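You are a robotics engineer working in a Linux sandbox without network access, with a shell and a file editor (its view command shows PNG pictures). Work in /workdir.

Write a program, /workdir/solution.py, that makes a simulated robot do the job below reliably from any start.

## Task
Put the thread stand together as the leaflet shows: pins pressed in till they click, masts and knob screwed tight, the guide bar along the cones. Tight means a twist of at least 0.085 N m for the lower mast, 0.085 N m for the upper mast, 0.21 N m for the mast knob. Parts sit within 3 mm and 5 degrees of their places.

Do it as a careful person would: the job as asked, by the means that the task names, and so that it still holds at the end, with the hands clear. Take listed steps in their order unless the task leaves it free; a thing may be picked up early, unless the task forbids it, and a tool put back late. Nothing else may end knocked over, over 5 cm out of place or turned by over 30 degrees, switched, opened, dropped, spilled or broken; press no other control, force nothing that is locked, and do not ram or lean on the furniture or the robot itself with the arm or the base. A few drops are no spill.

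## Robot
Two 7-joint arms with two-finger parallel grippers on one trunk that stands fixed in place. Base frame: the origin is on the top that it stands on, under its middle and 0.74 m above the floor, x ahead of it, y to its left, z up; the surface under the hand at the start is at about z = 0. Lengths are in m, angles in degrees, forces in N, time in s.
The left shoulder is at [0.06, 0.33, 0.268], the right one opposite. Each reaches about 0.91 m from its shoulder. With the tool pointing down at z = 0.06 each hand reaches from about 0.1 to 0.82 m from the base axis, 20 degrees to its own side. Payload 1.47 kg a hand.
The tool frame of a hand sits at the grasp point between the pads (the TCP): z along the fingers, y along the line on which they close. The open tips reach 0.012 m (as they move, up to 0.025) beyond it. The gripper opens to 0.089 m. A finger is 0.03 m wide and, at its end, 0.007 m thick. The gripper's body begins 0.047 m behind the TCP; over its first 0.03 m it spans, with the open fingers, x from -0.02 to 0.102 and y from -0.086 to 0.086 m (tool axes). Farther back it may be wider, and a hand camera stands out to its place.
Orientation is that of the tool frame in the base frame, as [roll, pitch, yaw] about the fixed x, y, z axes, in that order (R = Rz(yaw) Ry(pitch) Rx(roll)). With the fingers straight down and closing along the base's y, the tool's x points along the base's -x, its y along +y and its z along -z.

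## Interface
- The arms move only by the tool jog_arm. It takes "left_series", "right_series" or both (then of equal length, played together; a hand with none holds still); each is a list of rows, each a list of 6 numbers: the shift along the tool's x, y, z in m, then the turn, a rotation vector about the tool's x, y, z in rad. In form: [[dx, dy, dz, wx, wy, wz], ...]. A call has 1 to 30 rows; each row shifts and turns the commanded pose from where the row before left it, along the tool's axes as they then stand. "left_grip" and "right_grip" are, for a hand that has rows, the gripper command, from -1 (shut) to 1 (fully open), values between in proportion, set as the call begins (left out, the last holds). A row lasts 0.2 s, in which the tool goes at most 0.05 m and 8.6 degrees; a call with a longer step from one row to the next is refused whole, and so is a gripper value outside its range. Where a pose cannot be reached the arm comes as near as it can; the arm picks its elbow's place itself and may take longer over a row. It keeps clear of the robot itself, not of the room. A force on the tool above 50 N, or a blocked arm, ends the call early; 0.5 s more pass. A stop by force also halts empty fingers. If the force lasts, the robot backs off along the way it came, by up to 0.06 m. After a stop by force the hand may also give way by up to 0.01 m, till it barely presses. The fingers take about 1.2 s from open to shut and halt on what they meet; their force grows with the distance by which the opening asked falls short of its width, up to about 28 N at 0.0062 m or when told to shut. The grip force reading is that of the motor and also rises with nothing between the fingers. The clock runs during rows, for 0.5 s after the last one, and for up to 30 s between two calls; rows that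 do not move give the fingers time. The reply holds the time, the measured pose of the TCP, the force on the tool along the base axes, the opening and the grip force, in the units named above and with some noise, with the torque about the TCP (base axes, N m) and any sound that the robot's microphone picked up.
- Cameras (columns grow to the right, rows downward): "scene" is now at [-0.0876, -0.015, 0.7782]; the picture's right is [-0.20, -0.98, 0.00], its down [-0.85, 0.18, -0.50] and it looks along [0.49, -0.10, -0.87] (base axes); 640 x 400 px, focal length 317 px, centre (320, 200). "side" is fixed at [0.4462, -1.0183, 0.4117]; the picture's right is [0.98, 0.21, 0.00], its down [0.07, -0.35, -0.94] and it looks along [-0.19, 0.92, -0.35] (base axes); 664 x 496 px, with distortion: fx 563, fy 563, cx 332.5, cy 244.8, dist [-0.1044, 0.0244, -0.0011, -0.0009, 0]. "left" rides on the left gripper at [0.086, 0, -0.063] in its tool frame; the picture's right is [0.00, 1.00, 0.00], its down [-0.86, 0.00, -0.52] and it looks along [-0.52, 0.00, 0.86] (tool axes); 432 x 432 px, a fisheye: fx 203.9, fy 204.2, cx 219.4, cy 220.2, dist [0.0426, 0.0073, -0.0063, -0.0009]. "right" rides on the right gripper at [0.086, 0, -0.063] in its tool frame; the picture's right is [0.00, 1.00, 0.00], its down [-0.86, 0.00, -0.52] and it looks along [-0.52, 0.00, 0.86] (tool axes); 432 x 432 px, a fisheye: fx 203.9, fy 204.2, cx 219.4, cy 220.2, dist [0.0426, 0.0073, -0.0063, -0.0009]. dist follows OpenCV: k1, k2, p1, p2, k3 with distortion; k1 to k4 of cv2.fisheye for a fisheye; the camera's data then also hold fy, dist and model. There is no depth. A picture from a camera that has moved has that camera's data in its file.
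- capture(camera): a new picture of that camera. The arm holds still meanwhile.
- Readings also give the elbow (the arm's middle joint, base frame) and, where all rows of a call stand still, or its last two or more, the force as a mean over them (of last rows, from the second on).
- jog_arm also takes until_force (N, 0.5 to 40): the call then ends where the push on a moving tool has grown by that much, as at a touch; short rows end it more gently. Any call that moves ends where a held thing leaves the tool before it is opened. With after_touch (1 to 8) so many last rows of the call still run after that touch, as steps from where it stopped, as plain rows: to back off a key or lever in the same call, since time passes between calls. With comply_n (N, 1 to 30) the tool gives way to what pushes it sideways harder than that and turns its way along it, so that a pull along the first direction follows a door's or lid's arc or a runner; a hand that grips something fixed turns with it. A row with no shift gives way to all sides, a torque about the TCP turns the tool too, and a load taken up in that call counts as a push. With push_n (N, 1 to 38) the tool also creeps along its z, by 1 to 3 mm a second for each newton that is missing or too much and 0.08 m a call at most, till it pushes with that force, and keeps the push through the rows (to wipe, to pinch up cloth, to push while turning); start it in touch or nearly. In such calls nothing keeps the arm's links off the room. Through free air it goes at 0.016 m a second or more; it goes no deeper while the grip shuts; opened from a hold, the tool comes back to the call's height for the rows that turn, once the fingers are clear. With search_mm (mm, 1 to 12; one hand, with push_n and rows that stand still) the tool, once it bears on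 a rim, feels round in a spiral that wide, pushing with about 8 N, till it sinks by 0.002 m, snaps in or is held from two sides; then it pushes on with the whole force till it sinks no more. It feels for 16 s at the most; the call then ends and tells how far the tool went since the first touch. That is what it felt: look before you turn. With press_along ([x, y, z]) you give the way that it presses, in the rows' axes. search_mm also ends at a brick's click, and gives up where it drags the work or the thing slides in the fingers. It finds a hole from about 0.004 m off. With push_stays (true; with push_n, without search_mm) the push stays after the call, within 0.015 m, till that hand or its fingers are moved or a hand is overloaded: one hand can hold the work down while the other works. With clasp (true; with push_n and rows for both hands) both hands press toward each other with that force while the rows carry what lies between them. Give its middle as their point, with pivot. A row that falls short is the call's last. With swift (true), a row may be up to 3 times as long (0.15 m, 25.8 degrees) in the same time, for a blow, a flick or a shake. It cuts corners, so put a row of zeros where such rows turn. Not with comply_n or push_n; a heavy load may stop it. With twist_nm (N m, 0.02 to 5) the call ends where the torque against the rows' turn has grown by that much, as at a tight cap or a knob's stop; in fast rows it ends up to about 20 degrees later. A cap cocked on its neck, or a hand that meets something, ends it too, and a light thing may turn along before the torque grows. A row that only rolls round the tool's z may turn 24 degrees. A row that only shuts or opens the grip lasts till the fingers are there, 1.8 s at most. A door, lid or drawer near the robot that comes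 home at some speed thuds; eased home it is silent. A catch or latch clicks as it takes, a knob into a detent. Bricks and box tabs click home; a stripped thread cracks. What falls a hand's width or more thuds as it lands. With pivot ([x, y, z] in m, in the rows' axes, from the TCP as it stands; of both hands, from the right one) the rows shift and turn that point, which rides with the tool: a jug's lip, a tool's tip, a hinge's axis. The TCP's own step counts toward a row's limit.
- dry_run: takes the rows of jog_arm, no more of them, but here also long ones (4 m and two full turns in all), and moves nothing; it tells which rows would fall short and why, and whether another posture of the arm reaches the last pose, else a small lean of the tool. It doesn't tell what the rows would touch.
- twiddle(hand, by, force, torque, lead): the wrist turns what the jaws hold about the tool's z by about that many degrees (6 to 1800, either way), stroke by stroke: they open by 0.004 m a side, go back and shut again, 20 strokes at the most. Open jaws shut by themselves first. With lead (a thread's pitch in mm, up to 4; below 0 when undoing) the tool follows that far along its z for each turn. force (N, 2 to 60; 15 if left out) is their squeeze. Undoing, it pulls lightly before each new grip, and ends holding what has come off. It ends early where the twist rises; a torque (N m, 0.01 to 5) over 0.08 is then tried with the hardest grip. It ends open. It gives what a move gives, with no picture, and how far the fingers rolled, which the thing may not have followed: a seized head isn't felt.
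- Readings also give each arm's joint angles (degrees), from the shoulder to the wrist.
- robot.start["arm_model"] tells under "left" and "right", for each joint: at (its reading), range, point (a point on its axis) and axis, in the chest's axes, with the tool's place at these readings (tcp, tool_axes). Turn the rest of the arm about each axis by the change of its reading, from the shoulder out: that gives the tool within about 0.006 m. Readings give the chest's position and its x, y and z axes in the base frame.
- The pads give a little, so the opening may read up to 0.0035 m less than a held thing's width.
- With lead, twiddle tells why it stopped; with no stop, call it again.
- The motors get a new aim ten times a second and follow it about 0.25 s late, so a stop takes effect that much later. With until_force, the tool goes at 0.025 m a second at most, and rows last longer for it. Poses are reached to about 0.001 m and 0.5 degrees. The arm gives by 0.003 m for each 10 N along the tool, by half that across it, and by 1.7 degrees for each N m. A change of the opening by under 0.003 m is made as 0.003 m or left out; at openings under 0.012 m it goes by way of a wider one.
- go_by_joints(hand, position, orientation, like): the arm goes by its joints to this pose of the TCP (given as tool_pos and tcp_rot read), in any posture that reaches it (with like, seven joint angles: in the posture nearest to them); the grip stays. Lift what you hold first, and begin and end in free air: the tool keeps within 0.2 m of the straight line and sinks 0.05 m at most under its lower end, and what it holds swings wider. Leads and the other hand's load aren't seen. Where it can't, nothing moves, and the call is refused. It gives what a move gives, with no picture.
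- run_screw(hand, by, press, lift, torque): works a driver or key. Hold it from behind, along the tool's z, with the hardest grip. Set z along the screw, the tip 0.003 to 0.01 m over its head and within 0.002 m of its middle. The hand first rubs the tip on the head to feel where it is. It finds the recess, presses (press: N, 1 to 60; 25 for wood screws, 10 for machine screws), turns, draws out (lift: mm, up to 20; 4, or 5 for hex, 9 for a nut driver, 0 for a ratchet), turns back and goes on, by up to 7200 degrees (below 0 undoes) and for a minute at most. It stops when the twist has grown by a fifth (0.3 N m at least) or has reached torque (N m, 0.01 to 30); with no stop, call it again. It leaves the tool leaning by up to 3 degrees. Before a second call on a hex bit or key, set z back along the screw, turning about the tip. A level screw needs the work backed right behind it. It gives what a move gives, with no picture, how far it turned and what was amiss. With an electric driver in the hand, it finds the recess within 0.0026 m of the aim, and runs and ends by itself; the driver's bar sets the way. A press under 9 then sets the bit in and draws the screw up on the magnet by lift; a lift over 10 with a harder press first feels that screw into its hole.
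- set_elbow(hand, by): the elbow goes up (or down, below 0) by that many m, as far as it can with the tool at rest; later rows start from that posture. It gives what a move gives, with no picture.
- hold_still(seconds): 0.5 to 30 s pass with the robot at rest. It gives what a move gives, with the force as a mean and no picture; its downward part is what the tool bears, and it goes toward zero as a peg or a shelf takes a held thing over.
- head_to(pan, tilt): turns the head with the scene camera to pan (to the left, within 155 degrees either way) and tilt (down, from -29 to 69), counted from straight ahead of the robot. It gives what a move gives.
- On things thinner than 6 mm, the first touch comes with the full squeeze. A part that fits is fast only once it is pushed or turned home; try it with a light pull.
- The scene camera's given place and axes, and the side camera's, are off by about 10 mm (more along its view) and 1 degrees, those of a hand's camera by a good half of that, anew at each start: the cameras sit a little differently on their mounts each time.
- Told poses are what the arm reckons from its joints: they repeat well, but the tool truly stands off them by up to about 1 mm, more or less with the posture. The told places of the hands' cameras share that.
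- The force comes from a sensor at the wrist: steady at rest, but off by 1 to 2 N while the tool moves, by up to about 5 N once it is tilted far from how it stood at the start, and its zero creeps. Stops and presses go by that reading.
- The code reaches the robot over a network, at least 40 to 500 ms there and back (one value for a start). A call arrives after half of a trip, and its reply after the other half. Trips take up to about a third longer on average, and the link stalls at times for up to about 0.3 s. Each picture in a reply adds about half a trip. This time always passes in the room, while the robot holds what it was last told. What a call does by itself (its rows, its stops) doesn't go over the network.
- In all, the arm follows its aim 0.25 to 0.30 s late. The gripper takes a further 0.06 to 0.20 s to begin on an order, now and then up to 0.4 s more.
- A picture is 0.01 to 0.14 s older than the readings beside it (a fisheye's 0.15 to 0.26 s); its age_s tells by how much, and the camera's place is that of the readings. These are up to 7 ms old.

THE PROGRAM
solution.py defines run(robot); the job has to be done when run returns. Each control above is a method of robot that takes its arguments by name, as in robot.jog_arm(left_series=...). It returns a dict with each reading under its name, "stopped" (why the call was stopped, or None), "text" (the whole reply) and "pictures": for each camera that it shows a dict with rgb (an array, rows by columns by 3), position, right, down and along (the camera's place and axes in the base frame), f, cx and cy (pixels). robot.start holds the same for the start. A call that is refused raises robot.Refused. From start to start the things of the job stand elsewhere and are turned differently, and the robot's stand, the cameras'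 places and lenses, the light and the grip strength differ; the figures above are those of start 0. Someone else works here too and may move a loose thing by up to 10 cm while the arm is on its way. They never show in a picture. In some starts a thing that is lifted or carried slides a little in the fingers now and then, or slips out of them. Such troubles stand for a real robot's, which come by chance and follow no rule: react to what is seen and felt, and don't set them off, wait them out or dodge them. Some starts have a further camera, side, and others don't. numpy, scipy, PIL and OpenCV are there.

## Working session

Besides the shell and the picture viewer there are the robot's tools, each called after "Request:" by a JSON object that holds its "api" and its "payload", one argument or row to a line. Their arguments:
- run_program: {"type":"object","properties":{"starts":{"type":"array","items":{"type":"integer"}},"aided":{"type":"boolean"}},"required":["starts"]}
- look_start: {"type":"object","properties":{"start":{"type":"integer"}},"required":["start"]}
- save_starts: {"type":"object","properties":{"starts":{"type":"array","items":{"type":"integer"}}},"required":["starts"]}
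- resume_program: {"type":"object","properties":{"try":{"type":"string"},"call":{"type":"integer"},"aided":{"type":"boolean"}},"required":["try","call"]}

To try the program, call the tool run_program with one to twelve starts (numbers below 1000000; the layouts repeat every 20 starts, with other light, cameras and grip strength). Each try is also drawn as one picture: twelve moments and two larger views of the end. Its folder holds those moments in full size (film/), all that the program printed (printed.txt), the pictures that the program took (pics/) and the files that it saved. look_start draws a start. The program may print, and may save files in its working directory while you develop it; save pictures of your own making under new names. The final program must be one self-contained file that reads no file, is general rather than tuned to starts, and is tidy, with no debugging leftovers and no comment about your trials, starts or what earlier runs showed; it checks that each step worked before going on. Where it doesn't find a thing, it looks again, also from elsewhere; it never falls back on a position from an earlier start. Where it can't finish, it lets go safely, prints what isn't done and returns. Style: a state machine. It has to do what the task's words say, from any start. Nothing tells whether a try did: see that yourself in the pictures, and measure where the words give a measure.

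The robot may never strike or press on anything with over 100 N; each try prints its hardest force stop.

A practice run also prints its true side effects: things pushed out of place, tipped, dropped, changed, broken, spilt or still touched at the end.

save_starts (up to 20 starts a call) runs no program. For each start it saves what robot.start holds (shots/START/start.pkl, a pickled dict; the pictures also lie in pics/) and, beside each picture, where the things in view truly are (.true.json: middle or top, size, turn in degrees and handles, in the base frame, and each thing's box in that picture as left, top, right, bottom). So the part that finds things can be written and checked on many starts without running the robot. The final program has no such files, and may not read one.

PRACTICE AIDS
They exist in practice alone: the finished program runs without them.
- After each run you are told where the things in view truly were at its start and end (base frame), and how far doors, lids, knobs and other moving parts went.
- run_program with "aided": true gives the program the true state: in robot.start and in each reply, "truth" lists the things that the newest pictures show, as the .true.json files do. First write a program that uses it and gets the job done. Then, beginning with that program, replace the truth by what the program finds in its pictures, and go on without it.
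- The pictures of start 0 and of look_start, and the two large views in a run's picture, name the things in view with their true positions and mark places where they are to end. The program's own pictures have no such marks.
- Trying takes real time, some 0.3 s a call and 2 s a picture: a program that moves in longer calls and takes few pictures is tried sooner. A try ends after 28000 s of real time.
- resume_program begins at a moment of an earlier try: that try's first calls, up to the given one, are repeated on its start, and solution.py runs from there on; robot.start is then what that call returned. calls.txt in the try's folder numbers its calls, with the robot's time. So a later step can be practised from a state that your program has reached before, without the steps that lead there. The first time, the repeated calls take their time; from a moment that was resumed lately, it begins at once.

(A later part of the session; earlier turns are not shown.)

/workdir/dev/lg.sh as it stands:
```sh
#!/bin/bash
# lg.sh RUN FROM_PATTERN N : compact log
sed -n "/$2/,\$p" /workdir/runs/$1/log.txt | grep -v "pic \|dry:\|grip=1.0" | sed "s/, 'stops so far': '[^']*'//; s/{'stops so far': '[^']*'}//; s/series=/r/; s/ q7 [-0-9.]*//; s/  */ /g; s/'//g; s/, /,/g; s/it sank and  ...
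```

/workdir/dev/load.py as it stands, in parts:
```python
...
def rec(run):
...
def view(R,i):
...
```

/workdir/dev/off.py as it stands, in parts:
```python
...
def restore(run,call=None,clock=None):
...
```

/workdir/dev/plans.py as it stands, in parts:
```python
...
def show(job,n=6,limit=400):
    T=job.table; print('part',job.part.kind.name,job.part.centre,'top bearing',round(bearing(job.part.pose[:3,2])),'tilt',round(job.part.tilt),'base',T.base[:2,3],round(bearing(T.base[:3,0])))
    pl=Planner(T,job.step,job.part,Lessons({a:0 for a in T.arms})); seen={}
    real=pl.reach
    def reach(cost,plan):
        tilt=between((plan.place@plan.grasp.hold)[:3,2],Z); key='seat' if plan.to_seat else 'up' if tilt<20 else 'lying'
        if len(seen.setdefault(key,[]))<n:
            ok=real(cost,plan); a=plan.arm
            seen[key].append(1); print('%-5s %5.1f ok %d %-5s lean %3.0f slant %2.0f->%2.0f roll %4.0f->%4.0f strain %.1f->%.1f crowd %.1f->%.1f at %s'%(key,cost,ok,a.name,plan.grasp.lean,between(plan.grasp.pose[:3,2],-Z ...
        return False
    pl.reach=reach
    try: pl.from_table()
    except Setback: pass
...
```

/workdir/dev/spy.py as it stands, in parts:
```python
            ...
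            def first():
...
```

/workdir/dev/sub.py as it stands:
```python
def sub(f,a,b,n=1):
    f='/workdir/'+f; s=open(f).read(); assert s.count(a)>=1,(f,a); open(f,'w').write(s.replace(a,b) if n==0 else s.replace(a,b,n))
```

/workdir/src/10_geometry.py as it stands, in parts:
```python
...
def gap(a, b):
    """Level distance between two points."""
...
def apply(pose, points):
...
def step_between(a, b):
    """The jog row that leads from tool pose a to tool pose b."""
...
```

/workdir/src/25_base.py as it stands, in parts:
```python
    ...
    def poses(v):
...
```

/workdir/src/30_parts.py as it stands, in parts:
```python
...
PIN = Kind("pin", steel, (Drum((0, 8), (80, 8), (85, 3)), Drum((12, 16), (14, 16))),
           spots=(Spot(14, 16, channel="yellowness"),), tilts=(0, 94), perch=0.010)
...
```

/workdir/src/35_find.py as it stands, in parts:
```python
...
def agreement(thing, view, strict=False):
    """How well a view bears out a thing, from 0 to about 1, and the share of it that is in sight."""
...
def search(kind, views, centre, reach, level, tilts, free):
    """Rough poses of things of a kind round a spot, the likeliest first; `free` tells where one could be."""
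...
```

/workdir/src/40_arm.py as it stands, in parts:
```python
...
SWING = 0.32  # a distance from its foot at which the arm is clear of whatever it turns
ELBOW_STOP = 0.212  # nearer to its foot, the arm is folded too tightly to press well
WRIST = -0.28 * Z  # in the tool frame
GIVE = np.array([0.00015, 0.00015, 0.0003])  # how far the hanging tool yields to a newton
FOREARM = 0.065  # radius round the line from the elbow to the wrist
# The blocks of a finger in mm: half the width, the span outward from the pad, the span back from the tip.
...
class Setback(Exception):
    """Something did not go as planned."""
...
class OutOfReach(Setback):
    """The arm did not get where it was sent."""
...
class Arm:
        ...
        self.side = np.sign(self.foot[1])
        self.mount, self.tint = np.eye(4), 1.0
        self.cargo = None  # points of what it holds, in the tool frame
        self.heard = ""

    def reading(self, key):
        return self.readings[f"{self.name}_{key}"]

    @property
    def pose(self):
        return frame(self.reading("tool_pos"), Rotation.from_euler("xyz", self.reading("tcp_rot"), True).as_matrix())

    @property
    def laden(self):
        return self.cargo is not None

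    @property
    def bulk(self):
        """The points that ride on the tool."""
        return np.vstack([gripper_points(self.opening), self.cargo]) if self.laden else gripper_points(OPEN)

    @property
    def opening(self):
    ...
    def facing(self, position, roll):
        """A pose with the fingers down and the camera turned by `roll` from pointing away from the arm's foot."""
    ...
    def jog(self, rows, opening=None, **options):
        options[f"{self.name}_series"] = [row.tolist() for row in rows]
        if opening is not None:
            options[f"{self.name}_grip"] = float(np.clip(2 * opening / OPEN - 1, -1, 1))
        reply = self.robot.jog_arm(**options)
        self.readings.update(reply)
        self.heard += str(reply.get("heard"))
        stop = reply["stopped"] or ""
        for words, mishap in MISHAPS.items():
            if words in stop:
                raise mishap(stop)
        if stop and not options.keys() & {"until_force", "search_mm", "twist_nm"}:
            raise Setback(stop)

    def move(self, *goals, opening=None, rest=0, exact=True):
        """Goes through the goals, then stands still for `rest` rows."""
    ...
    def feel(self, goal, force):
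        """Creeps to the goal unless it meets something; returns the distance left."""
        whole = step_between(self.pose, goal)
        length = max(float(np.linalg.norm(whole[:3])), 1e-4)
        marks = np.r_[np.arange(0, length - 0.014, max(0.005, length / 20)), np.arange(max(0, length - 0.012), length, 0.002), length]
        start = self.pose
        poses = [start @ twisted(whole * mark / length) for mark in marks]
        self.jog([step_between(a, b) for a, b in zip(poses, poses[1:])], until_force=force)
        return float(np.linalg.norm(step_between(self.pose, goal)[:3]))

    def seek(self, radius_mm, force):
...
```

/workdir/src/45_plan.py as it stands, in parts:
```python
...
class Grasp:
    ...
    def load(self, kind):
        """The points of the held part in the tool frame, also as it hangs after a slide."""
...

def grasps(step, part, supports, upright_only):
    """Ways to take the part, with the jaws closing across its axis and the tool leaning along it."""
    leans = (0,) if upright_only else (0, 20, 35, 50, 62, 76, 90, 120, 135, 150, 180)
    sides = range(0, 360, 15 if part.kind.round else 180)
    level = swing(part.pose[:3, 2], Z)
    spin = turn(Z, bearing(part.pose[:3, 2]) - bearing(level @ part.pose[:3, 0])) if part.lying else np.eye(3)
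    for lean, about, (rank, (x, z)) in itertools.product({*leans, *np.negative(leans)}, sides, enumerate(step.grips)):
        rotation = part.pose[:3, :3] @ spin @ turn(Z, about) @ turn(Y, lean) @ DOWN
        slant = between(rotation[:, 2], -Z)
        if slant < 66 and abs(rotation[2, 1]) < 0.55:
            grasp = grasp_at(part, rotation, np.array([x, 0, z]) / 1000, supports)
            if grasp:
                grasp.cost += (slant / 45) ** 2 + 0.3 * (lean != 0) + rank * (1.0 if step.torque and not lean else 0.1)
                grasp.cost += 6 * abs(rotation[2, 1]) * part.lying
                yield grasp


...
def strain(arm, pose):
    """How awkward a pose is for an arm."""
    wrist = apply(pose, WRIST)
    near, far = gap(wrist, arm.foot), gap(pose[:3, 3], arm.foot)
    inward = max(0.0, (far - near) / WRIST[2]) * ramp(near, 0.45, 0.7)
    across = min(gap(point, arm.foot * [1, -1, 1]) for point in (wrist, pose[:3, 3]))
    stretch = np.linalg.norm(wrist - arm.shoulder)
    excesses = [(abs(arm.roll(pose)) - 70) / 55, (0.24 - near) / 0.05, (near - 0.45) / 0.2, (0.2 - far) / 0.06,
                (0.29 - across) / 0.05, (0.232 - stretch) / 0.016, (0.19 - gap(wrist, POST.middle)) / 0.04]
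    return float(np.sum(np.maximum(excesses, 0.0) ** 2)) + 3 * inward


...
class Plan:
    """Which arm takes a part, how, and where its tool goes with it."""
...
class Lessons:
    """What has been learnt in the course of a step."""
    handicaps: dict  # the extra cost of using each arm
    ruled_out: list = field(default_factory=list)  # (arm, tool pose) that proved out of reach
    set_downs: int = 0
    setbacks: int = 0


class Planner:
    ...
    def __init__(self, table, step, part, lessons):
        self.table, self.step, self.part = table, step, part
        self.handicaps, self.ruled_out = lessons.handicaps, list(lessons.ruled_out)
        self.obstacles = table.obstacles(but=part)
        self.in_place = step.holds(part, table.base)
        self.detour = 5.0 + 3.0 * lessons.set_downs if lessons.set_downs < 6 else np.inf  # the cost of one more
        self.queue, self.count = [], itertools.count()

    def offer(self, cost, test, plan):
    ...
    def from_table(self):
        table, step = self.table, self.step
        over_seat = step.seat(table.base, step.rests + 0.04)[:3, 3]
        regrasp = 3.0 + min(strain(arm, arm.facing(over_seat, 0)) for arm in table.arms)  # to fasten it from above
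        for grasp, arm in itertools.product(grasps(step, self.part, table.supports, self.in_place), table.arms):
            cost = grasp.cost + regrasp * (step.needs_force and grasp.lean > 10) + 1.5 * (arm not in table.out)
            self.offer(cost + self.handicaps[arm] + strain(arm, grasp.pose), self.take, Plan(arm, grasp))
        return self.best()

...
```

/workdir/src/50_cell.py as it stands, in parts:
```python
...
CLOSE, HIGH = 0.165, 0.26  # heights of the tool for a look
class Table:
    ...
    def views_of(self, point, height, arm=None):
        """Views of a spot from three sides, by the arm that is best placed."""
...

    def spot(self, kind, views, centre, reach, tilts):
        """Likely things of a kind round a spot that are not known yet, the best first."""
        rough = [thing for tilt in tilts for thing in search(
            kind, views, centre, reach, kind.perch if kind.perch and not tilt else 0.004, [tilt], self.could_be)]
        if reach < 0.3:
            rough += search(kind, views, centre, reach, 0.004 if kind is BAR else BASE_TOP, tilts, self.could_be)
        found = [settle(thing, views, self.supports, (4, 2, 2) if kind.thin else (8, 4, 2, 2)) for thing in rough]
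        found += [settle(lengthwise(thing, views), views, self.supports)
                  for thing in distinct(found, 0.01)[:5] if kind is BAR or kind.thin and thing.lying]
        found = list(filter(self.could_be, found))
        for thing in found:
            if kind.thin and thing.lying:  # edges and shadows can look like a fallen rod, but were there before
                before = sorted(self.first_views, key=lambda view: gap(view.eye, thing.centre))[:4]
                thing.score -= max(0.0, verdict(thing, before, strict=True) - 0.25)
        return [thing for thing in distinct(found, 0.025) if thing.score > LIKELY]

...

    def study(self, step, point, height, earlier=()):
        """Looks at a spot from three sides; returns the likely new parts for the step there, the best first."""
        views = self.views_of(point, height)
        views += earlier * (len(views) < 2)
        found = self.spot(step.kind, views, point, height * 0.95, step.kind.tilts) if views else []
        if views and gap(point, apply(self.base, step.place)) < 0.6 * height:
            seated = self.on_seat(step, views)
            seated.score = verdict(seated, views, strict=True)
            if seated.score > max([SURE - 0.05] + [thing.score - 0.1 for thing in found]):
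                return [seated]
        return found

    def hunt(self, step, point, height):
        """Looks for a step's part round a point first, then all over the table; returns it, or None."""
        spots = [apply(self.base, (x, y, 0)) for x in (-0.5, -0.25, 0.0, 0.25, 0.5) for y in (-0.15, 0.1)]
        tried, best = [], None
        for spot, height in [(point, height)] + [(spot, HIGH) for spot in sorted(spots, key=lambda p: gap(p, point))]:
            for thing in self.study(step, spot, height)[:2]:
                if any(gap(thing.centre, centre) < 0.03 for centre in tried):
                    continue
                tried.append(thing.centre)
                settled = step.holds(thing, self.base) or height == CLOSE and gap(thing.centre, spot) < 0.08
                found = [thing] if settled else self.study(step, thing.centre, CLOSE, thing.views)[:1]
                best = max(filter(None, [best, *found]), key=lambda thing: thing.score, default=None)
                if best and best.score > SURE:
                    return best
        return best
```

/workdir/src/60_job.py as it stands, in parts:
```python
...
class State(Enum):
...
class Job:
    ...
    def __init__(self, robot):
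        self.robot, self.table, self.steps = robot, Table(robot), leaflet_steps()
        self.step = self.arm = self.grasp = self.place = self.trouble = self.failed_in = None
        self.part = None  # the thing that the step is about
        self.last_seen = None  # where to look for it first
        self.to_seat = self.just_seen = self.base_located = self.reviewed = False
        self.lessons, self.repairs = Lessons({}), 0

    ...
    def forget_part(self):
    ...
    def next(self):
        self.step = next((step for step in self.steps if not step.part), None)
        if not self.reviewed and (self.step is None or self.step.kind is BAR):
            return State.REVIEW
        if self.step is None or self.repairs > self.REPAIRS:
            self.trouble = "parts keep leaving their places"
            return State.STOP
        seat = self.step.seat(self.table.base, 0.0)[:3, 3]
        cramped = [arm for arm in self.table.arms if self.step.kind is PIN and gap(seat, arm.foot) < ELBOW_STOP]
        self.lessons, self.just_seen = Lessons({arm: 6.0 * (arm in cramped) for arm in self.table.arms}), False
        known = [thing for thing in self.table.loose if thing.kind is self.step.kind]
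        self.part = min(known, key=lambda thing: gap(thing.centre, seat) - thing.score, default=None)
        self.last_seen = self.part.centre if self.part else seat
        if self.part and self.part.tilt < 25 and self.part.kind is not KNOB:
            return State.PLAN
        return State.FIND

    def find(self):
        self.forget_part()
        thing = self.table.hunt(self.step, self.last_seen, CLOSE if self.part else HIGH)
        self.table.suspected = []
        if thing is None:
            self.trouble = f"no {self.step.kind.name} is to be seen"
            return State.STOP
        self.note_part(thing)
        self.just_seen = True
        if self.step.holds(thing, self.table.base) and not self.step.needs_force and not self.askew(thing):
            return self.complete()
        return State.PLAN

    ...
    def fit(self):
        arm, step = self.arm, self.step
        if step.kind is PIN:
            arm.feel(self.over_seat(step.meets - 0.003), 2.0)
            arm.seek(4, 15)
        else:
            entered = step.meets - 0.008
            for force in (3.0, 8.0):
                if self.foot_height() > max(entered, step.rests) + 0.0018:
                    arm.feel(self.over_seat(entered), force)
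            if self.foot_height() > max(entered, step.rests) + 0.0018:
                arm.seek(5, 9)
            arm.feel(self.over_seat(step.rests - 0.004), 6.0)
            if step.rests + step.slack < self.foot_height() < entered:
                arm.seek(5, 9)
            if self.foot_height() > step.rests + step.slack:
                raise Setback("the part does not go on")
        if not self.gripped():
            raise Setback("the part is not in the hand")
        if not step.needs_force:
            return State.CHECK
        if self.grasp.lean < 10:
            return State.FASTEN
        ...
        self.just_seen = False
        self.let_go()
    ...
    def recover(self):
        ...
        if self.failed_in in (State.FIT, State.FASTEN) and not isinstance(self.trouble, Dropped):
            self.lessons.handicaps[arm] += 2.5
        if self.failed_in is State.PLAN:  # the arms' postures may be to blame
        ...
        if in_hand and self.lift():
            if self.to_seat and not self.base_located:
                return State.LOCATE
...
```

```bash
cd /workdir && python - <<'E'
exec(open('dev/sub.py').read())
C='src/50_cell.py'; J='src/60_job.py'
sub(C,'''    def spot(self, kind, views, centre, reach, tilts):
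        """Likely things of a kind round a spot that are not known yet, the best first."""
        rough = [thing for tilt in tilts for thing in search(
            kind, views, centre, reach, kind.perch if kind.perch and not tilt else 0.004, [tilt], self.could_be)]
''','''    def spot(self, kind, views, centre, reach, tilts, guess=None):
        """Likely things of a kind round a spot that are not known yet, the best first."""
        rough = [guess] if guess else []
        for tilt in tilts:
            level = kind.perch if kind.perch and not tilt else 0.004
            rough += search(kind, views, centre, reach, level, [tilt], self.could_be)
''')
sub(C,'''    def study(self, step, point, height, earlier=()):
        """Looks at a spot from three sides; returns the likely new parts for the step there, the best first."""
        views = self.views_of(point, height)
        views += earlier * (len(views) < 2)
        found = self.spot(step.kind, views, point, height * 0.95, step.kind.tilts) if views else []
''','''    def study(self, step, point, height, earlier=None):
        """Looks at a spot from three sides; returns the likely new parts for the step there, the best first."""
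        views = self.views_of(point, height)
        if earlier and len(views) < 2:
            views += earlier.views
        found = self.spot(step.kind, views, point, height * 0.95, step.kind.tilts, earlier) if views else []
        for thing in found:
            if earlier and gap(thing.centre, earlier.centre) < 0.004:  # two sightings bear each other out
                thing.score = max(thing.score, (thing.score + earlier.score) / 2)
''')
sub(C,'''                return [seated]
        return found
''','''                return [seated]
        return sorted(found, key=lambda thing: -thing.score)
''')
sub(C,'''    def hunt(self, step, point, height):
        """Looks for a step's part round a point first, then all over the table; returns it, or None."""
        spots = [apply(self.base, (x, y, 0)) for x in (-0.5, -0.25, 0.0, 0.25, 0.5) for y in (-0.15, 0.1)]
        tried, best = [], None
        for spot, height in [(point, height)] + [(spot, HIGH) for spot in sorted(spots, key=lambda p: gap(p, point))]:
            for thing in self.study(step, spot, height)[:2]:
''','''    def hunt(self, step, point, known):
        """Looks for a step's part round a point first, then all over the table; returns it, or None."""
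        spots = [apply(self.base, (x, y, 0)) for x in (-0.5, -0.25, 0.0, 0.25, 0.5) for y in (-0.15, 0.1)]
        looks = [(point, CLOSE, replace(known, views=()))] if known else []
        looks += [(spot, HIGH, None) for spot in sorted([point] + spots, key=lambda spot: gap(spot, point))]
        tried, best = [], None
        for spot, height, earlier in looks:
            for thing in self.study(step, spot, height, earlier)[:2]:
''')
sub(J,"self.table.hunt(self.step, self.last_seen, CLOSE if self.part else HIGH)","self.table.hunt(self.step, self.last_seen, self.part)")
E
dev/lg.sh 031_start41 "PLAN right pin" 400 150 | awk '/NEXT/{exit} {print}' | grep -v "grip=\|RECOVER\|CARRY\|PICK\|fit:\|LOCATE" | awk '/ r4 /{n++; if(n%4!=1) next} !/ r4 /{n=0} {print}' | head -48
```

```text
 235.3 PLAN right pin call 100
 240.1 plan right lean 0 slant 0 roll 2->-4 w 8.0 cost 0.00 cpu 2.2
 261.4 jog r force=6.0 r18 -> [376.0,185.3,54.1] F [0.2,0.2,0.3] w 0.0255 
 265.1 jog r force=10.0 r7 -> [375.8,185.8,69.3] F [0.2,0.1,-0.3] w 0.008 foot 25.2
 270.3 FIT right pin call 134
 271.7 jog r force=2.0 r12 -> [191.1,-213.5,103.5] F [0.2,0.2,0.0] w 0.008 foot 59.4
 284.6 jog r mm=4 n=15 along=3 r5 -> [191.0,-213.7,102.4] F [0.4,0.2,-0.2] w 0.008 foot 58.3
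 284.6 FASTEN right pin call 136
 286.2 jog r r4 -> [191.0,-213.7,102.4] F [0.2,0.2,-0.1] w 0.008 foot 58.3
 292.4 jog r r4 -> [191.0,-213.7,102.4] F [0.2,0.2,-0.1] w 0.008 foot 58.3
 297.4 jog r r4 -> [191.0,-213.7,102.4] F [0.3,0.2,-0.1] w 0.008 foot 58.3
 301.2 jog r r4 -> [191.0,-213.7,102.4] F [0.3,0.1,-0.1] w 0.008 foot 58.3
 305.2 jog r r4 -> [191.0,-213.7,102.4] F [0.3,0.1,-0.1] w 0.008 foot 58.3
 306.7 SETBACK the pin did not click
 308.9 jog r force=10.0 r7 -> [191.2,-213.1,116.9] F [0.2,-0.1,-0.3] w 0.008 foot 72.8
 323.3 base [237.5,-133.7] 82.48
 329.0 FIT right pin call 166
 330.5 jog r force=2.0 r13 -> [192.5,-214.4,103.1] F [0.1,0.0,0.0] w 0.008 foot 59.0
 343.2 jog r mm=4 n=15 along=3 r5 -> [192.4,-214.0,101.6] F [0.1,-0.1,-0.1] w 0.008 foot 57.5
 343.2 FASTEN right pin call 168
 344.8 jog r r4 -> [192.4,-214.0,101.6] F [0.1,-0.1,0.0] w 0.008 foot 57.5
 351.0 jog r r4 -> [192.4,-214.0,101.6] F [0.1,-0.1,-0.1] w 0.008 foot 57.5
 355.9 jog r r4 -> [192.4,-214.0,101.6] F [0.1,-0.1,-0.2] w 0.008 foot 57.5
 359.8 jog r r4 -> [192.4,-214.0,101.6] F [0.1,0.0,-0.1] w 0.008 foot 57.5
 363.5 jog r r4 -> [192.4,-214.0,101.6] F [0.0,-0.1,-0.2] w 0.008 foot 57.5
 365.1 SETBACK the pin did not click
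 367.3 jog r force=10.0 r7 -> [192.1,-214.5,116.3] F [0.2,0.0,-0.2] w 0.008 foot 72.2
 367.3 SET_DOWN right pin call 187
 375.8 jog r force=3.0 r12 -> [376.8,186.0,53.8] F [0.1,0.1,0.7] w 0.008 {stopped: row 12 (right): touch} foot 9.7
 378.9 FIND right pin call 192
 400.2 found pin 0.63 at [376.3,186.2,52.5] tilt 0 ERR [0.3,0.2,-0.5] truetilt 0
 400.2 PLAN right pin call 203
 400.2 plan left lean 20 slant 20 roll -6->-6 w 8.0 cost 0.50 cpu 2.1
 426.7 jog l force=6.0 r18 -> [374.6,187.3,53.1] F [-0.7,0.2,0.1] w 0.0255 
 430.4 jog l force=10.0 r7 -> [374.5,187.2,68.2] F [-0.6,-0.6,0.1] w 0.008 foot 25.1
 435.1 FIT right pin call 236
 439.3 jog l force=2.0 r13 -> [191.3,-212.0,60.9] F [-0.8,-0.4,1.0] w 0.008 {stopped: row 13 (left): touch} foot 17.8
 443.9 jog l mm=4 n=15 along=3 r5 -> [191.0,-211.9,51.4] F [-0.5,-0.3,1.5] w 0.008 {stopped: row 5 (left): sank,the left too: [-0.0001,0.0,-0.006],hea
 447.0 PLAN right pin call 240
 453.6 plan right lean 0 slant 0 roll 41->41 w 8.0 cost 0.00 cpu 1.1
 471.4 jog r force=6.0 r18 -> [192.0,-210.4,62.4] F [0.4,0.0,0.6] w 0.0255 
 473.0 FASTEN right pin call 270
 474.5 jog r r4 -> [192.2,-210.2,62.3] F [-3.0,-1.2,11.1] w 0.008 foot 17.9
 480.9 jog r r4 -> [192.2,-210.2,62.3] F [-3.0,-2.4,26.0] w 0.008 foot 17.9
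 487.2 jog r r4 -> [192.0,-210.5,47.9] F [-0.6,1.0,34.0] w 0.008 foot 3.5
 493.3 jog r r4 -> [192.0,-210.6,47.7] F [-0.7,1.1,41.3] w 0.008 foot 3.3
 499.5 jog r r4 -> [192.0,-210.6,47.6] F [-0.3,1.0,37.8] w 0.008 foot 3.2
 501.1 CHECK right pin call 288
```

```bash
cd /workdir && awk '$1>=235 && $1<=240.2' runs/031_start41/log.txt | grep dry | sed 's/row [0-9, ]*//g' | cut -c8-150 | sort | uniq -c | sort -rn | head -5; grep "^ 443.9" runs/031_start41/log.txt | cut -c100-300 | head -1; python - <<'E'
import pickle
R=pickle.load(open('runs/031_start41/rec.pkl','rb'))
for t in (240,270.3,271.7,443.9,465,471.4,499): print(t,[x for x in R['joints'] if x[0]<=t+.05][-1][1:])
E
dev/lg.sh 031_start56 "FIT guide bar" 16 150 | grep -v "grip="; dev/lg.sh 031_start46 "PLAN pincushion" 14 150 | grep -v "grip=";  dev/lg.sh 031_start52 "PICK lower mast" 9 150 | grep -v "grip="
```

```text
      2    dry: left : (: the arm would meet the other arm; short by 0.028 m and 1.0 degrees; no clear p
      2    dry: left : (: the arm would meet the other arm; short by 0.023 m and 3.0 degrees; no clear p
      1    dry: left : (: the arm would meet the other arm; short by 0.075 m and 9.0 degrees; no clear postu
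      1    dry: left : (: the arm would meet the other arm; short by 0.061 m and 7.0 degrees; no clear p
      1    dry: left : (: the arm would meet the other arm; short by 0.028 m and 2.0 degrees; no clear postu
 20.7 {'stopped': 'row 5 (left): it sank and bears again, or is held from two sides', 'the left too': '[-0.0001, 0.0, -0.006]', 'heard': 'snap'} foot 8.3
240 ([-29.5, -37.2, -18.0, 131.2, -11.0, 84.8, 12.1], [14.2, -56.0, 34.8, 158.8, 29.1, 74.5, -41.8])
270.3 ([-29.5, -37.2, -18.0, 131.2, -11.0, 84.8, 12.1], [25.2, -65.8, 23.9, 181.1, 24.1, 65.0, -12.6])
271.7 ([-29.5, -37.2, -18.0, 131.2, -11.0, 84.8, 12.1], [25.2, -65.8, 23.9, 181.0, 24.0, 65.0, -12.5])
443.9 ([44.3, 27.6, 29.0, 124.4, -37.4, 14.2, 20.7], [-39.5, -35.5, -10.9, 130.9, -6.2, 84.0, 6.9])
465 ([-35.8, -36.6, -13.6, 131.3, -8.1, 84.5, 9.2], [-39.5, -35.5, -10.9, 130.9, -6.2, 84.0, 6.9])
471.4 ([-35.8, -36.6, -13.5, 131.3, -8.1, 84.6, 9.2], [79.2, -73.0, -61.7, 181.1, -61.9, 72.3, -2.5])
499 ([-35.8, -36.6, -13.5, 131.3, -8.1, 84.5, 9.2], [87.3, -95.0, -80.3, 180.3, -80.4, 94.6, 5.4])
1095.5 FIT guide bar call 381
1100.0 jog r force=3.0 r13 -> [309.9,150.3,232.6] F [0.4,-0.2,-0.3] w 0.02 foot 214.9
1102.3 jog r force=6.0 r6 -> [309.5,150.6,224.2] F [0.4,-0.5,0.6] w 0.02 {stopped: row 6 (right): touch} foot 206.5
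1102.3 CHECK guide bar call 383
1105.5 fit: guide bar 0.25 at [304.5,123.8,211.1] tilt 0 ERR [1.5,-0.2,2.1] truetilt 0 moved [1.1,0.3,2.1] skew 0.8
1105.5 SETBACK the part is not in its place
1105.5 RECOVER guide bar call 386
1122.5 FIND guide bar call 395
1131.8 GBJ [-4.8,-45.4,-33.0,130.2,-23.0,90.4,25.9] -> [-55.2,-34.9,0.1,131.4,0.2,83.6,-0.1]
1151.2 fit: guide bar 0.80 at [303.5,124.4,210.1] tilt 0 ERR [0.5,0.4,1.1] truetilt 0 moved [0.1,1.0,1.1] skew 0.2
1151.2 found guide bar 0.71 at [303.5,124.4,210.1] tilt 0 ERR [0.5,0.4,1.1] truetilt 0
1151.2 NEXT guide bar call 408
1151.2 FIND knob call 408
1180.7 found knob 0.57 at [205.1,-191.0,19.0] tilt 3 ERR [1.1,-3.0,0.0] truetilt 0
1180.7 PLAN knob call 419
 411.4 PLAN pincushion call 166
 419.1 plan right lean 0 slant 0 roll -42->-38 w 38.4 cost 0.07 cpu 0.8
 419.1 PICK pincushion call 169
 426.5 fit: pincushion 0.98 at [308.8,32.9,27.0] tilt 0 ERR [0.8,-1.1,-0.0] truetilt 0 moved [0.4,-0.6,0.0] 
 426.5 fit: pincushion 0.98 at [308.8,32.9,27.0] tilt 0 ERR [0.8,-1.1,-0.0] truetilt 0 moved [0.3,-0.3,-0.0] 
 430.8 jog r force=6.0 r10 -> [308.7,33.4,57.0] F [0.2,-0.3,0.1] w 0.0556 {stopped: row 7 (right): touch} 
 430.8 SETBACK something is in the fingers way
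 430.8 RECOVER pincushion call 173
 433.8 FIND pincushion call 175
 448.9 found pincushion 0.86 at [292.1,83.8,27.0] tilt 0 ERR [1.1,-0.2,-0.0] truetilt 0
 448.9 PLAN pincushion call 184
 462.0 plan right lean 0 slant 0 roll -30->-23 w 38.5 cost 0.07 cpu 1.6
 439.9 PICK lower mast call 217
 443.6 fit: lower mast 0.33 at [288.1,-362.2,67.0] tilt 0 ERR [-2.9,1.8,0.0] truetilt 0 moved [-3.7,1.3,0.0] 
 443.6 SETBACK the part is not where it was
 443.6 RECOVER lower mast call 219
 446.1 FIND lower mast call 221
 543.1 found lower mast 0.62 at [292.8,-364.7,67.0] tilt 0 ERR [1.8,-0.7,0.0] truetilt 0
 543.1 PLAN lower mast call 266
```

```bash
cd /workdir && python - <<'E'
exec(open('dev/sub.py').read())
C='src/50_cell.py'; J='src/60_job.py'; P='src/45_plan.py'; A='src/40_arm.py'
sub(C,"self.study(step, thing.centre, CLOSE, thing.views)[:1]","self.study(step, thing.centre, CLOSE, thing)[:1]")
sub(A,'''            raise Setback(stop)
''','''            raise Setback(stop)
        return stop
''')
sub(A,'''        self.jog([step_between(a, b) for a, b in zip(poses, poses[1:])], until_force=force)
        return float(np.linalg.norm(step_between(self.pose, goal)[:3]))
''','''        touched = self.jog([step_between(a, b) for a, b in zip(poses, poses[1:])], until_force=force)
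        left = float(np.linalg.norm(step_between(self.pose, goal)[:3]))
        if left > 0.008 and not touched:
            raise OutOfReach(f"the {self.name} arm fell short")
        return left
''')
sub(P,'''    @property
    def slack(self):''','''    @property
    def most_lean(self):
        """How far the tool may lean on the part while it fastens it."""
        return 25 if self.kind is PIN else 10

    @property
    def slack(self):''')
sub(P,"def grasps(step, part, supports, upright_only):","def grasps(step, part, supports, most_lean):")
sub(P,"leans = (0,) if upright_only else (0, 20, 35, 50, 62, 76, 90, 120, 135, 150, 180)","leans = [lean for lean in (0, 20, 35, 50, 62, 76, 90, 120, 135, 150, 180) if lean <= most_lean]")
sub(P,'''        regrasp = 3.0 + min(strain(arm, arm.facing(over_seat, 0)) for arm in table.arms)  # to fasten it from above
        for grasp, arm in itertools.product(grasps(step, self.part, table.supports, self.in_place), table.arms):
            cost = grasp.cost + regrasp * (step.needs_force and grasp.lean > 10) + 1.5 * (arm not in table.out)
            self.offer(cost + self.handicaps[arm] + strain(arm, grasp.pose), self.take, Plan(arm, grasp))
''','''        regrasp = min(strain(arm, arm.facing(over_seat, 0)) for arm in table.arms)  # to fasten it from above
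        for grasp in grasps(step, self.part, table.supports, step.most_lean if self.in_place else 180):
            cost = grasp.cost + step.needs_force * (3.0 * (grasp.lean > 10) + regrasp * (grasp.lean > step.most_lean))
            for arm in table.arms:
                reluctance = self.handicaps[arm] + 1.5 * (arm not in table.out)
                self.offer(cost + reluctance + strain(arm, grasp.pose), self.take, Plan(arm, grasp))
''')
sub(J,'''        if not step.needs_force:
            return State.CHECK
        if self.grasp.lean < 10:''','''        if not step.needs_force or step.kind is PIN and "snap" in arm.heard:
            return State.CHECK
        if self.grasp.lean < step.most_lean:''')
sub(J,"if self.to_seat and not self.base_located:","if self.to_seat and not self.base_located and not barred:")
E
dev/build.sh dev/spy.py; cat > /tmp/m44c.py <<'E'
exec(open('/workdir/dev/off.py').read())
run='031_start44'; job,_=restore(run,clock=341.3); R=rec(run); T=job.table
V=[view(R,i) for i in (38,39,40)]; T.views_of=lambda *a:V; job.part.score=.6; job.forget_part(); t=T.hunt(job.step,job.part.centre,job.part); print(t.score,t.centre)
E
python /tmp/m44c.py; python dev/plans.py 031_start41 235.3 12 | grep seat | awk '!s[$5 $7]++'; grep -h "snap" runs/031*/log.txt | grep "mm=" | sed 's/.*F \(\[[^]]*\]\).*foot/\1/' | tr '\n' ' '
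```

```text
2118 solution.py
seat    6.8 ok 1 right lean  20 slant 20->20 roll  -28->-110 strain 0.1->0.7 crowd 2.0->0.0 at [ 0.19 -0.21]
[-0.5, -0.3, 1.5] 8.3 [0.1, 0.2, 0.5] 8.3 [0.2, 0.4, 1.1] 7.9 Traceback (most recent call last):
  File "/tmp/m44c.py", line 3, in <module>
    V=[view(R,i) for i in (38,39,40)]; T.views_of=lambda *a:V; job.part.score=.6; job.forget_part(); t=T.hunt(job.step,job.part.centre,job.part); print(t.score,t.centre)
                                                                                                       ~~~~~~^^^^^^^^^^^^^^^^^^^^^^^^^^^^^^^^^^^
  File "/workdir/src/50_cell.py", line 285, in hunt
    for thing in self.study(step, spot, height, earlier)[:2]:
                 ~~~~~~~~~~^^^^^^^^^^^^^^^^^^^^^^^^^^^^^
  File "/workdir/src/50_cell.py", line 267, in study
    found = self.spot(step.kind, views, point, height * 0.95, step.kind.tilts, earlier) if views else []
            ~~~~~~~~~^^^^^^^^^^^^^^^^^^^^^^^^^^^^^^^^^^^^^^^^^^^^^^^^^^^^^^^^^^^^^^^^^^
  File "/workdir/src/50_cell.py", line 222, in spot
    thing.score -= max(0.0, verdict(thing, before, strict=True) - 0.25)
                            ~~~~~~~^^^^^^^^^^^^^^^^^^^^^^^^^^^^
  File "/workdir/src/35_find.py", line 90, in verdict
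    scores, shares = np.array([agreement(thing, view, strict) for view in views]).T
    ^^^^^^^^^^^^^^
ValueError: not enough values to unpack (expected 2, got 0)
```

```bash
cd /workdir && python - <<'E'
exec(open('dev/sub.py').read())
C='src/50_cell.py'; J='src/60_job.py'; P='src/45_plan.py'; A='src/40_arm.py'
sub(A,"ELBOW_STOP = 0.212  # nearer to its foot, the arm is folded too tightly to press well\nWRIST = -0.28 * Z  # in the tool frame\n","WRIST = -0.28 * Z  # in the tool frame\nFOLDED = 0.225  # with the wrist this near the shoulder, the elbow is at its stop and the arm may stall\n")
sub(P,"** 2)) + 3 * inward","** 2)) + 3 * inward + 5 * (stretch < FOLDED)")
sub(J,'''        cramped = [arm for arm in self.table.arms if self.step.kind is PIN and gap(seat, arm.foot) < ELBOW_STOP]
        self.lessons, self.just_seen = Lessons({arm: 6.0 * (arm in cramped) for arm in self.table.arms}), False
''','')
sub(J,'''        seat = self.step.seat(self.table.base, 0.0)[:3, 3]
''','''        self.lessons, self.just_seen = Lessons(), False
        seat = self.step.seat(self.table.base, 0.0)[:3, 3]
''')
sub(J,"Lessons({})","Lessons()")
sub(J,"self.lessons.handicaps[arm] += 2.5","self.lessons.fumbled.append(arm)")
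sub(P,"    handicaps: dict  # the extra cost of using each arm\n","    fumbled: list = field(default_factory=list)  # the arm, each time that the part did not go home\n")
sub(P,"self.handicaps, self.ruled_out = lessons.handicaps,","self.fumbled, self.ruled_out = lessons.fumbled,")
sub(P,"reluctance = self.handicaps[arm] +","reluctance = 2.5 * self.fumbled.count(arm) +")
sub('src/35_find.py',"np.array([agreement(thing, view, strict) for view in views]).T","np.reshape([agreement(thing, view, strict) for view in views], (-1, 2)).T")
sub('dev/plans.py',"Lessons({a:0 for a in T.arms})","Lessons()")
E
dev/build.sh dev/spy.py; python /tmp/m44c.py; for a in "031_start41 235.3" "027_start12 212" "026_start6 217.4"; do python dev/plans.py $a 60 | grep seat | awk '!s[$5 $7]++' | head -3; done
```

```text
2117 solution.py
0.5037933955054703 [ 0.29 -0.28  0.07]
seat    6.8 ok 1 right lean  20 slant 20->20 roll  -28->-110 strain 0.1->0.7 crowd 2.0->0.0 at [ 0.19 -0.21]
seat    5.7 ok 1 left  lean   0 slant  0-> 0 roll   55->  54 strain 0.0->3.5 crowd 0.8->0.0 at [ 0.25 -0.24]
seat    6.2 ok 1 right lean  20 slant 20->20 roll  -86-> -61 strain 0.4->0.0 crowd 2.0->0.0 at [ 0.22 -0.24]
```

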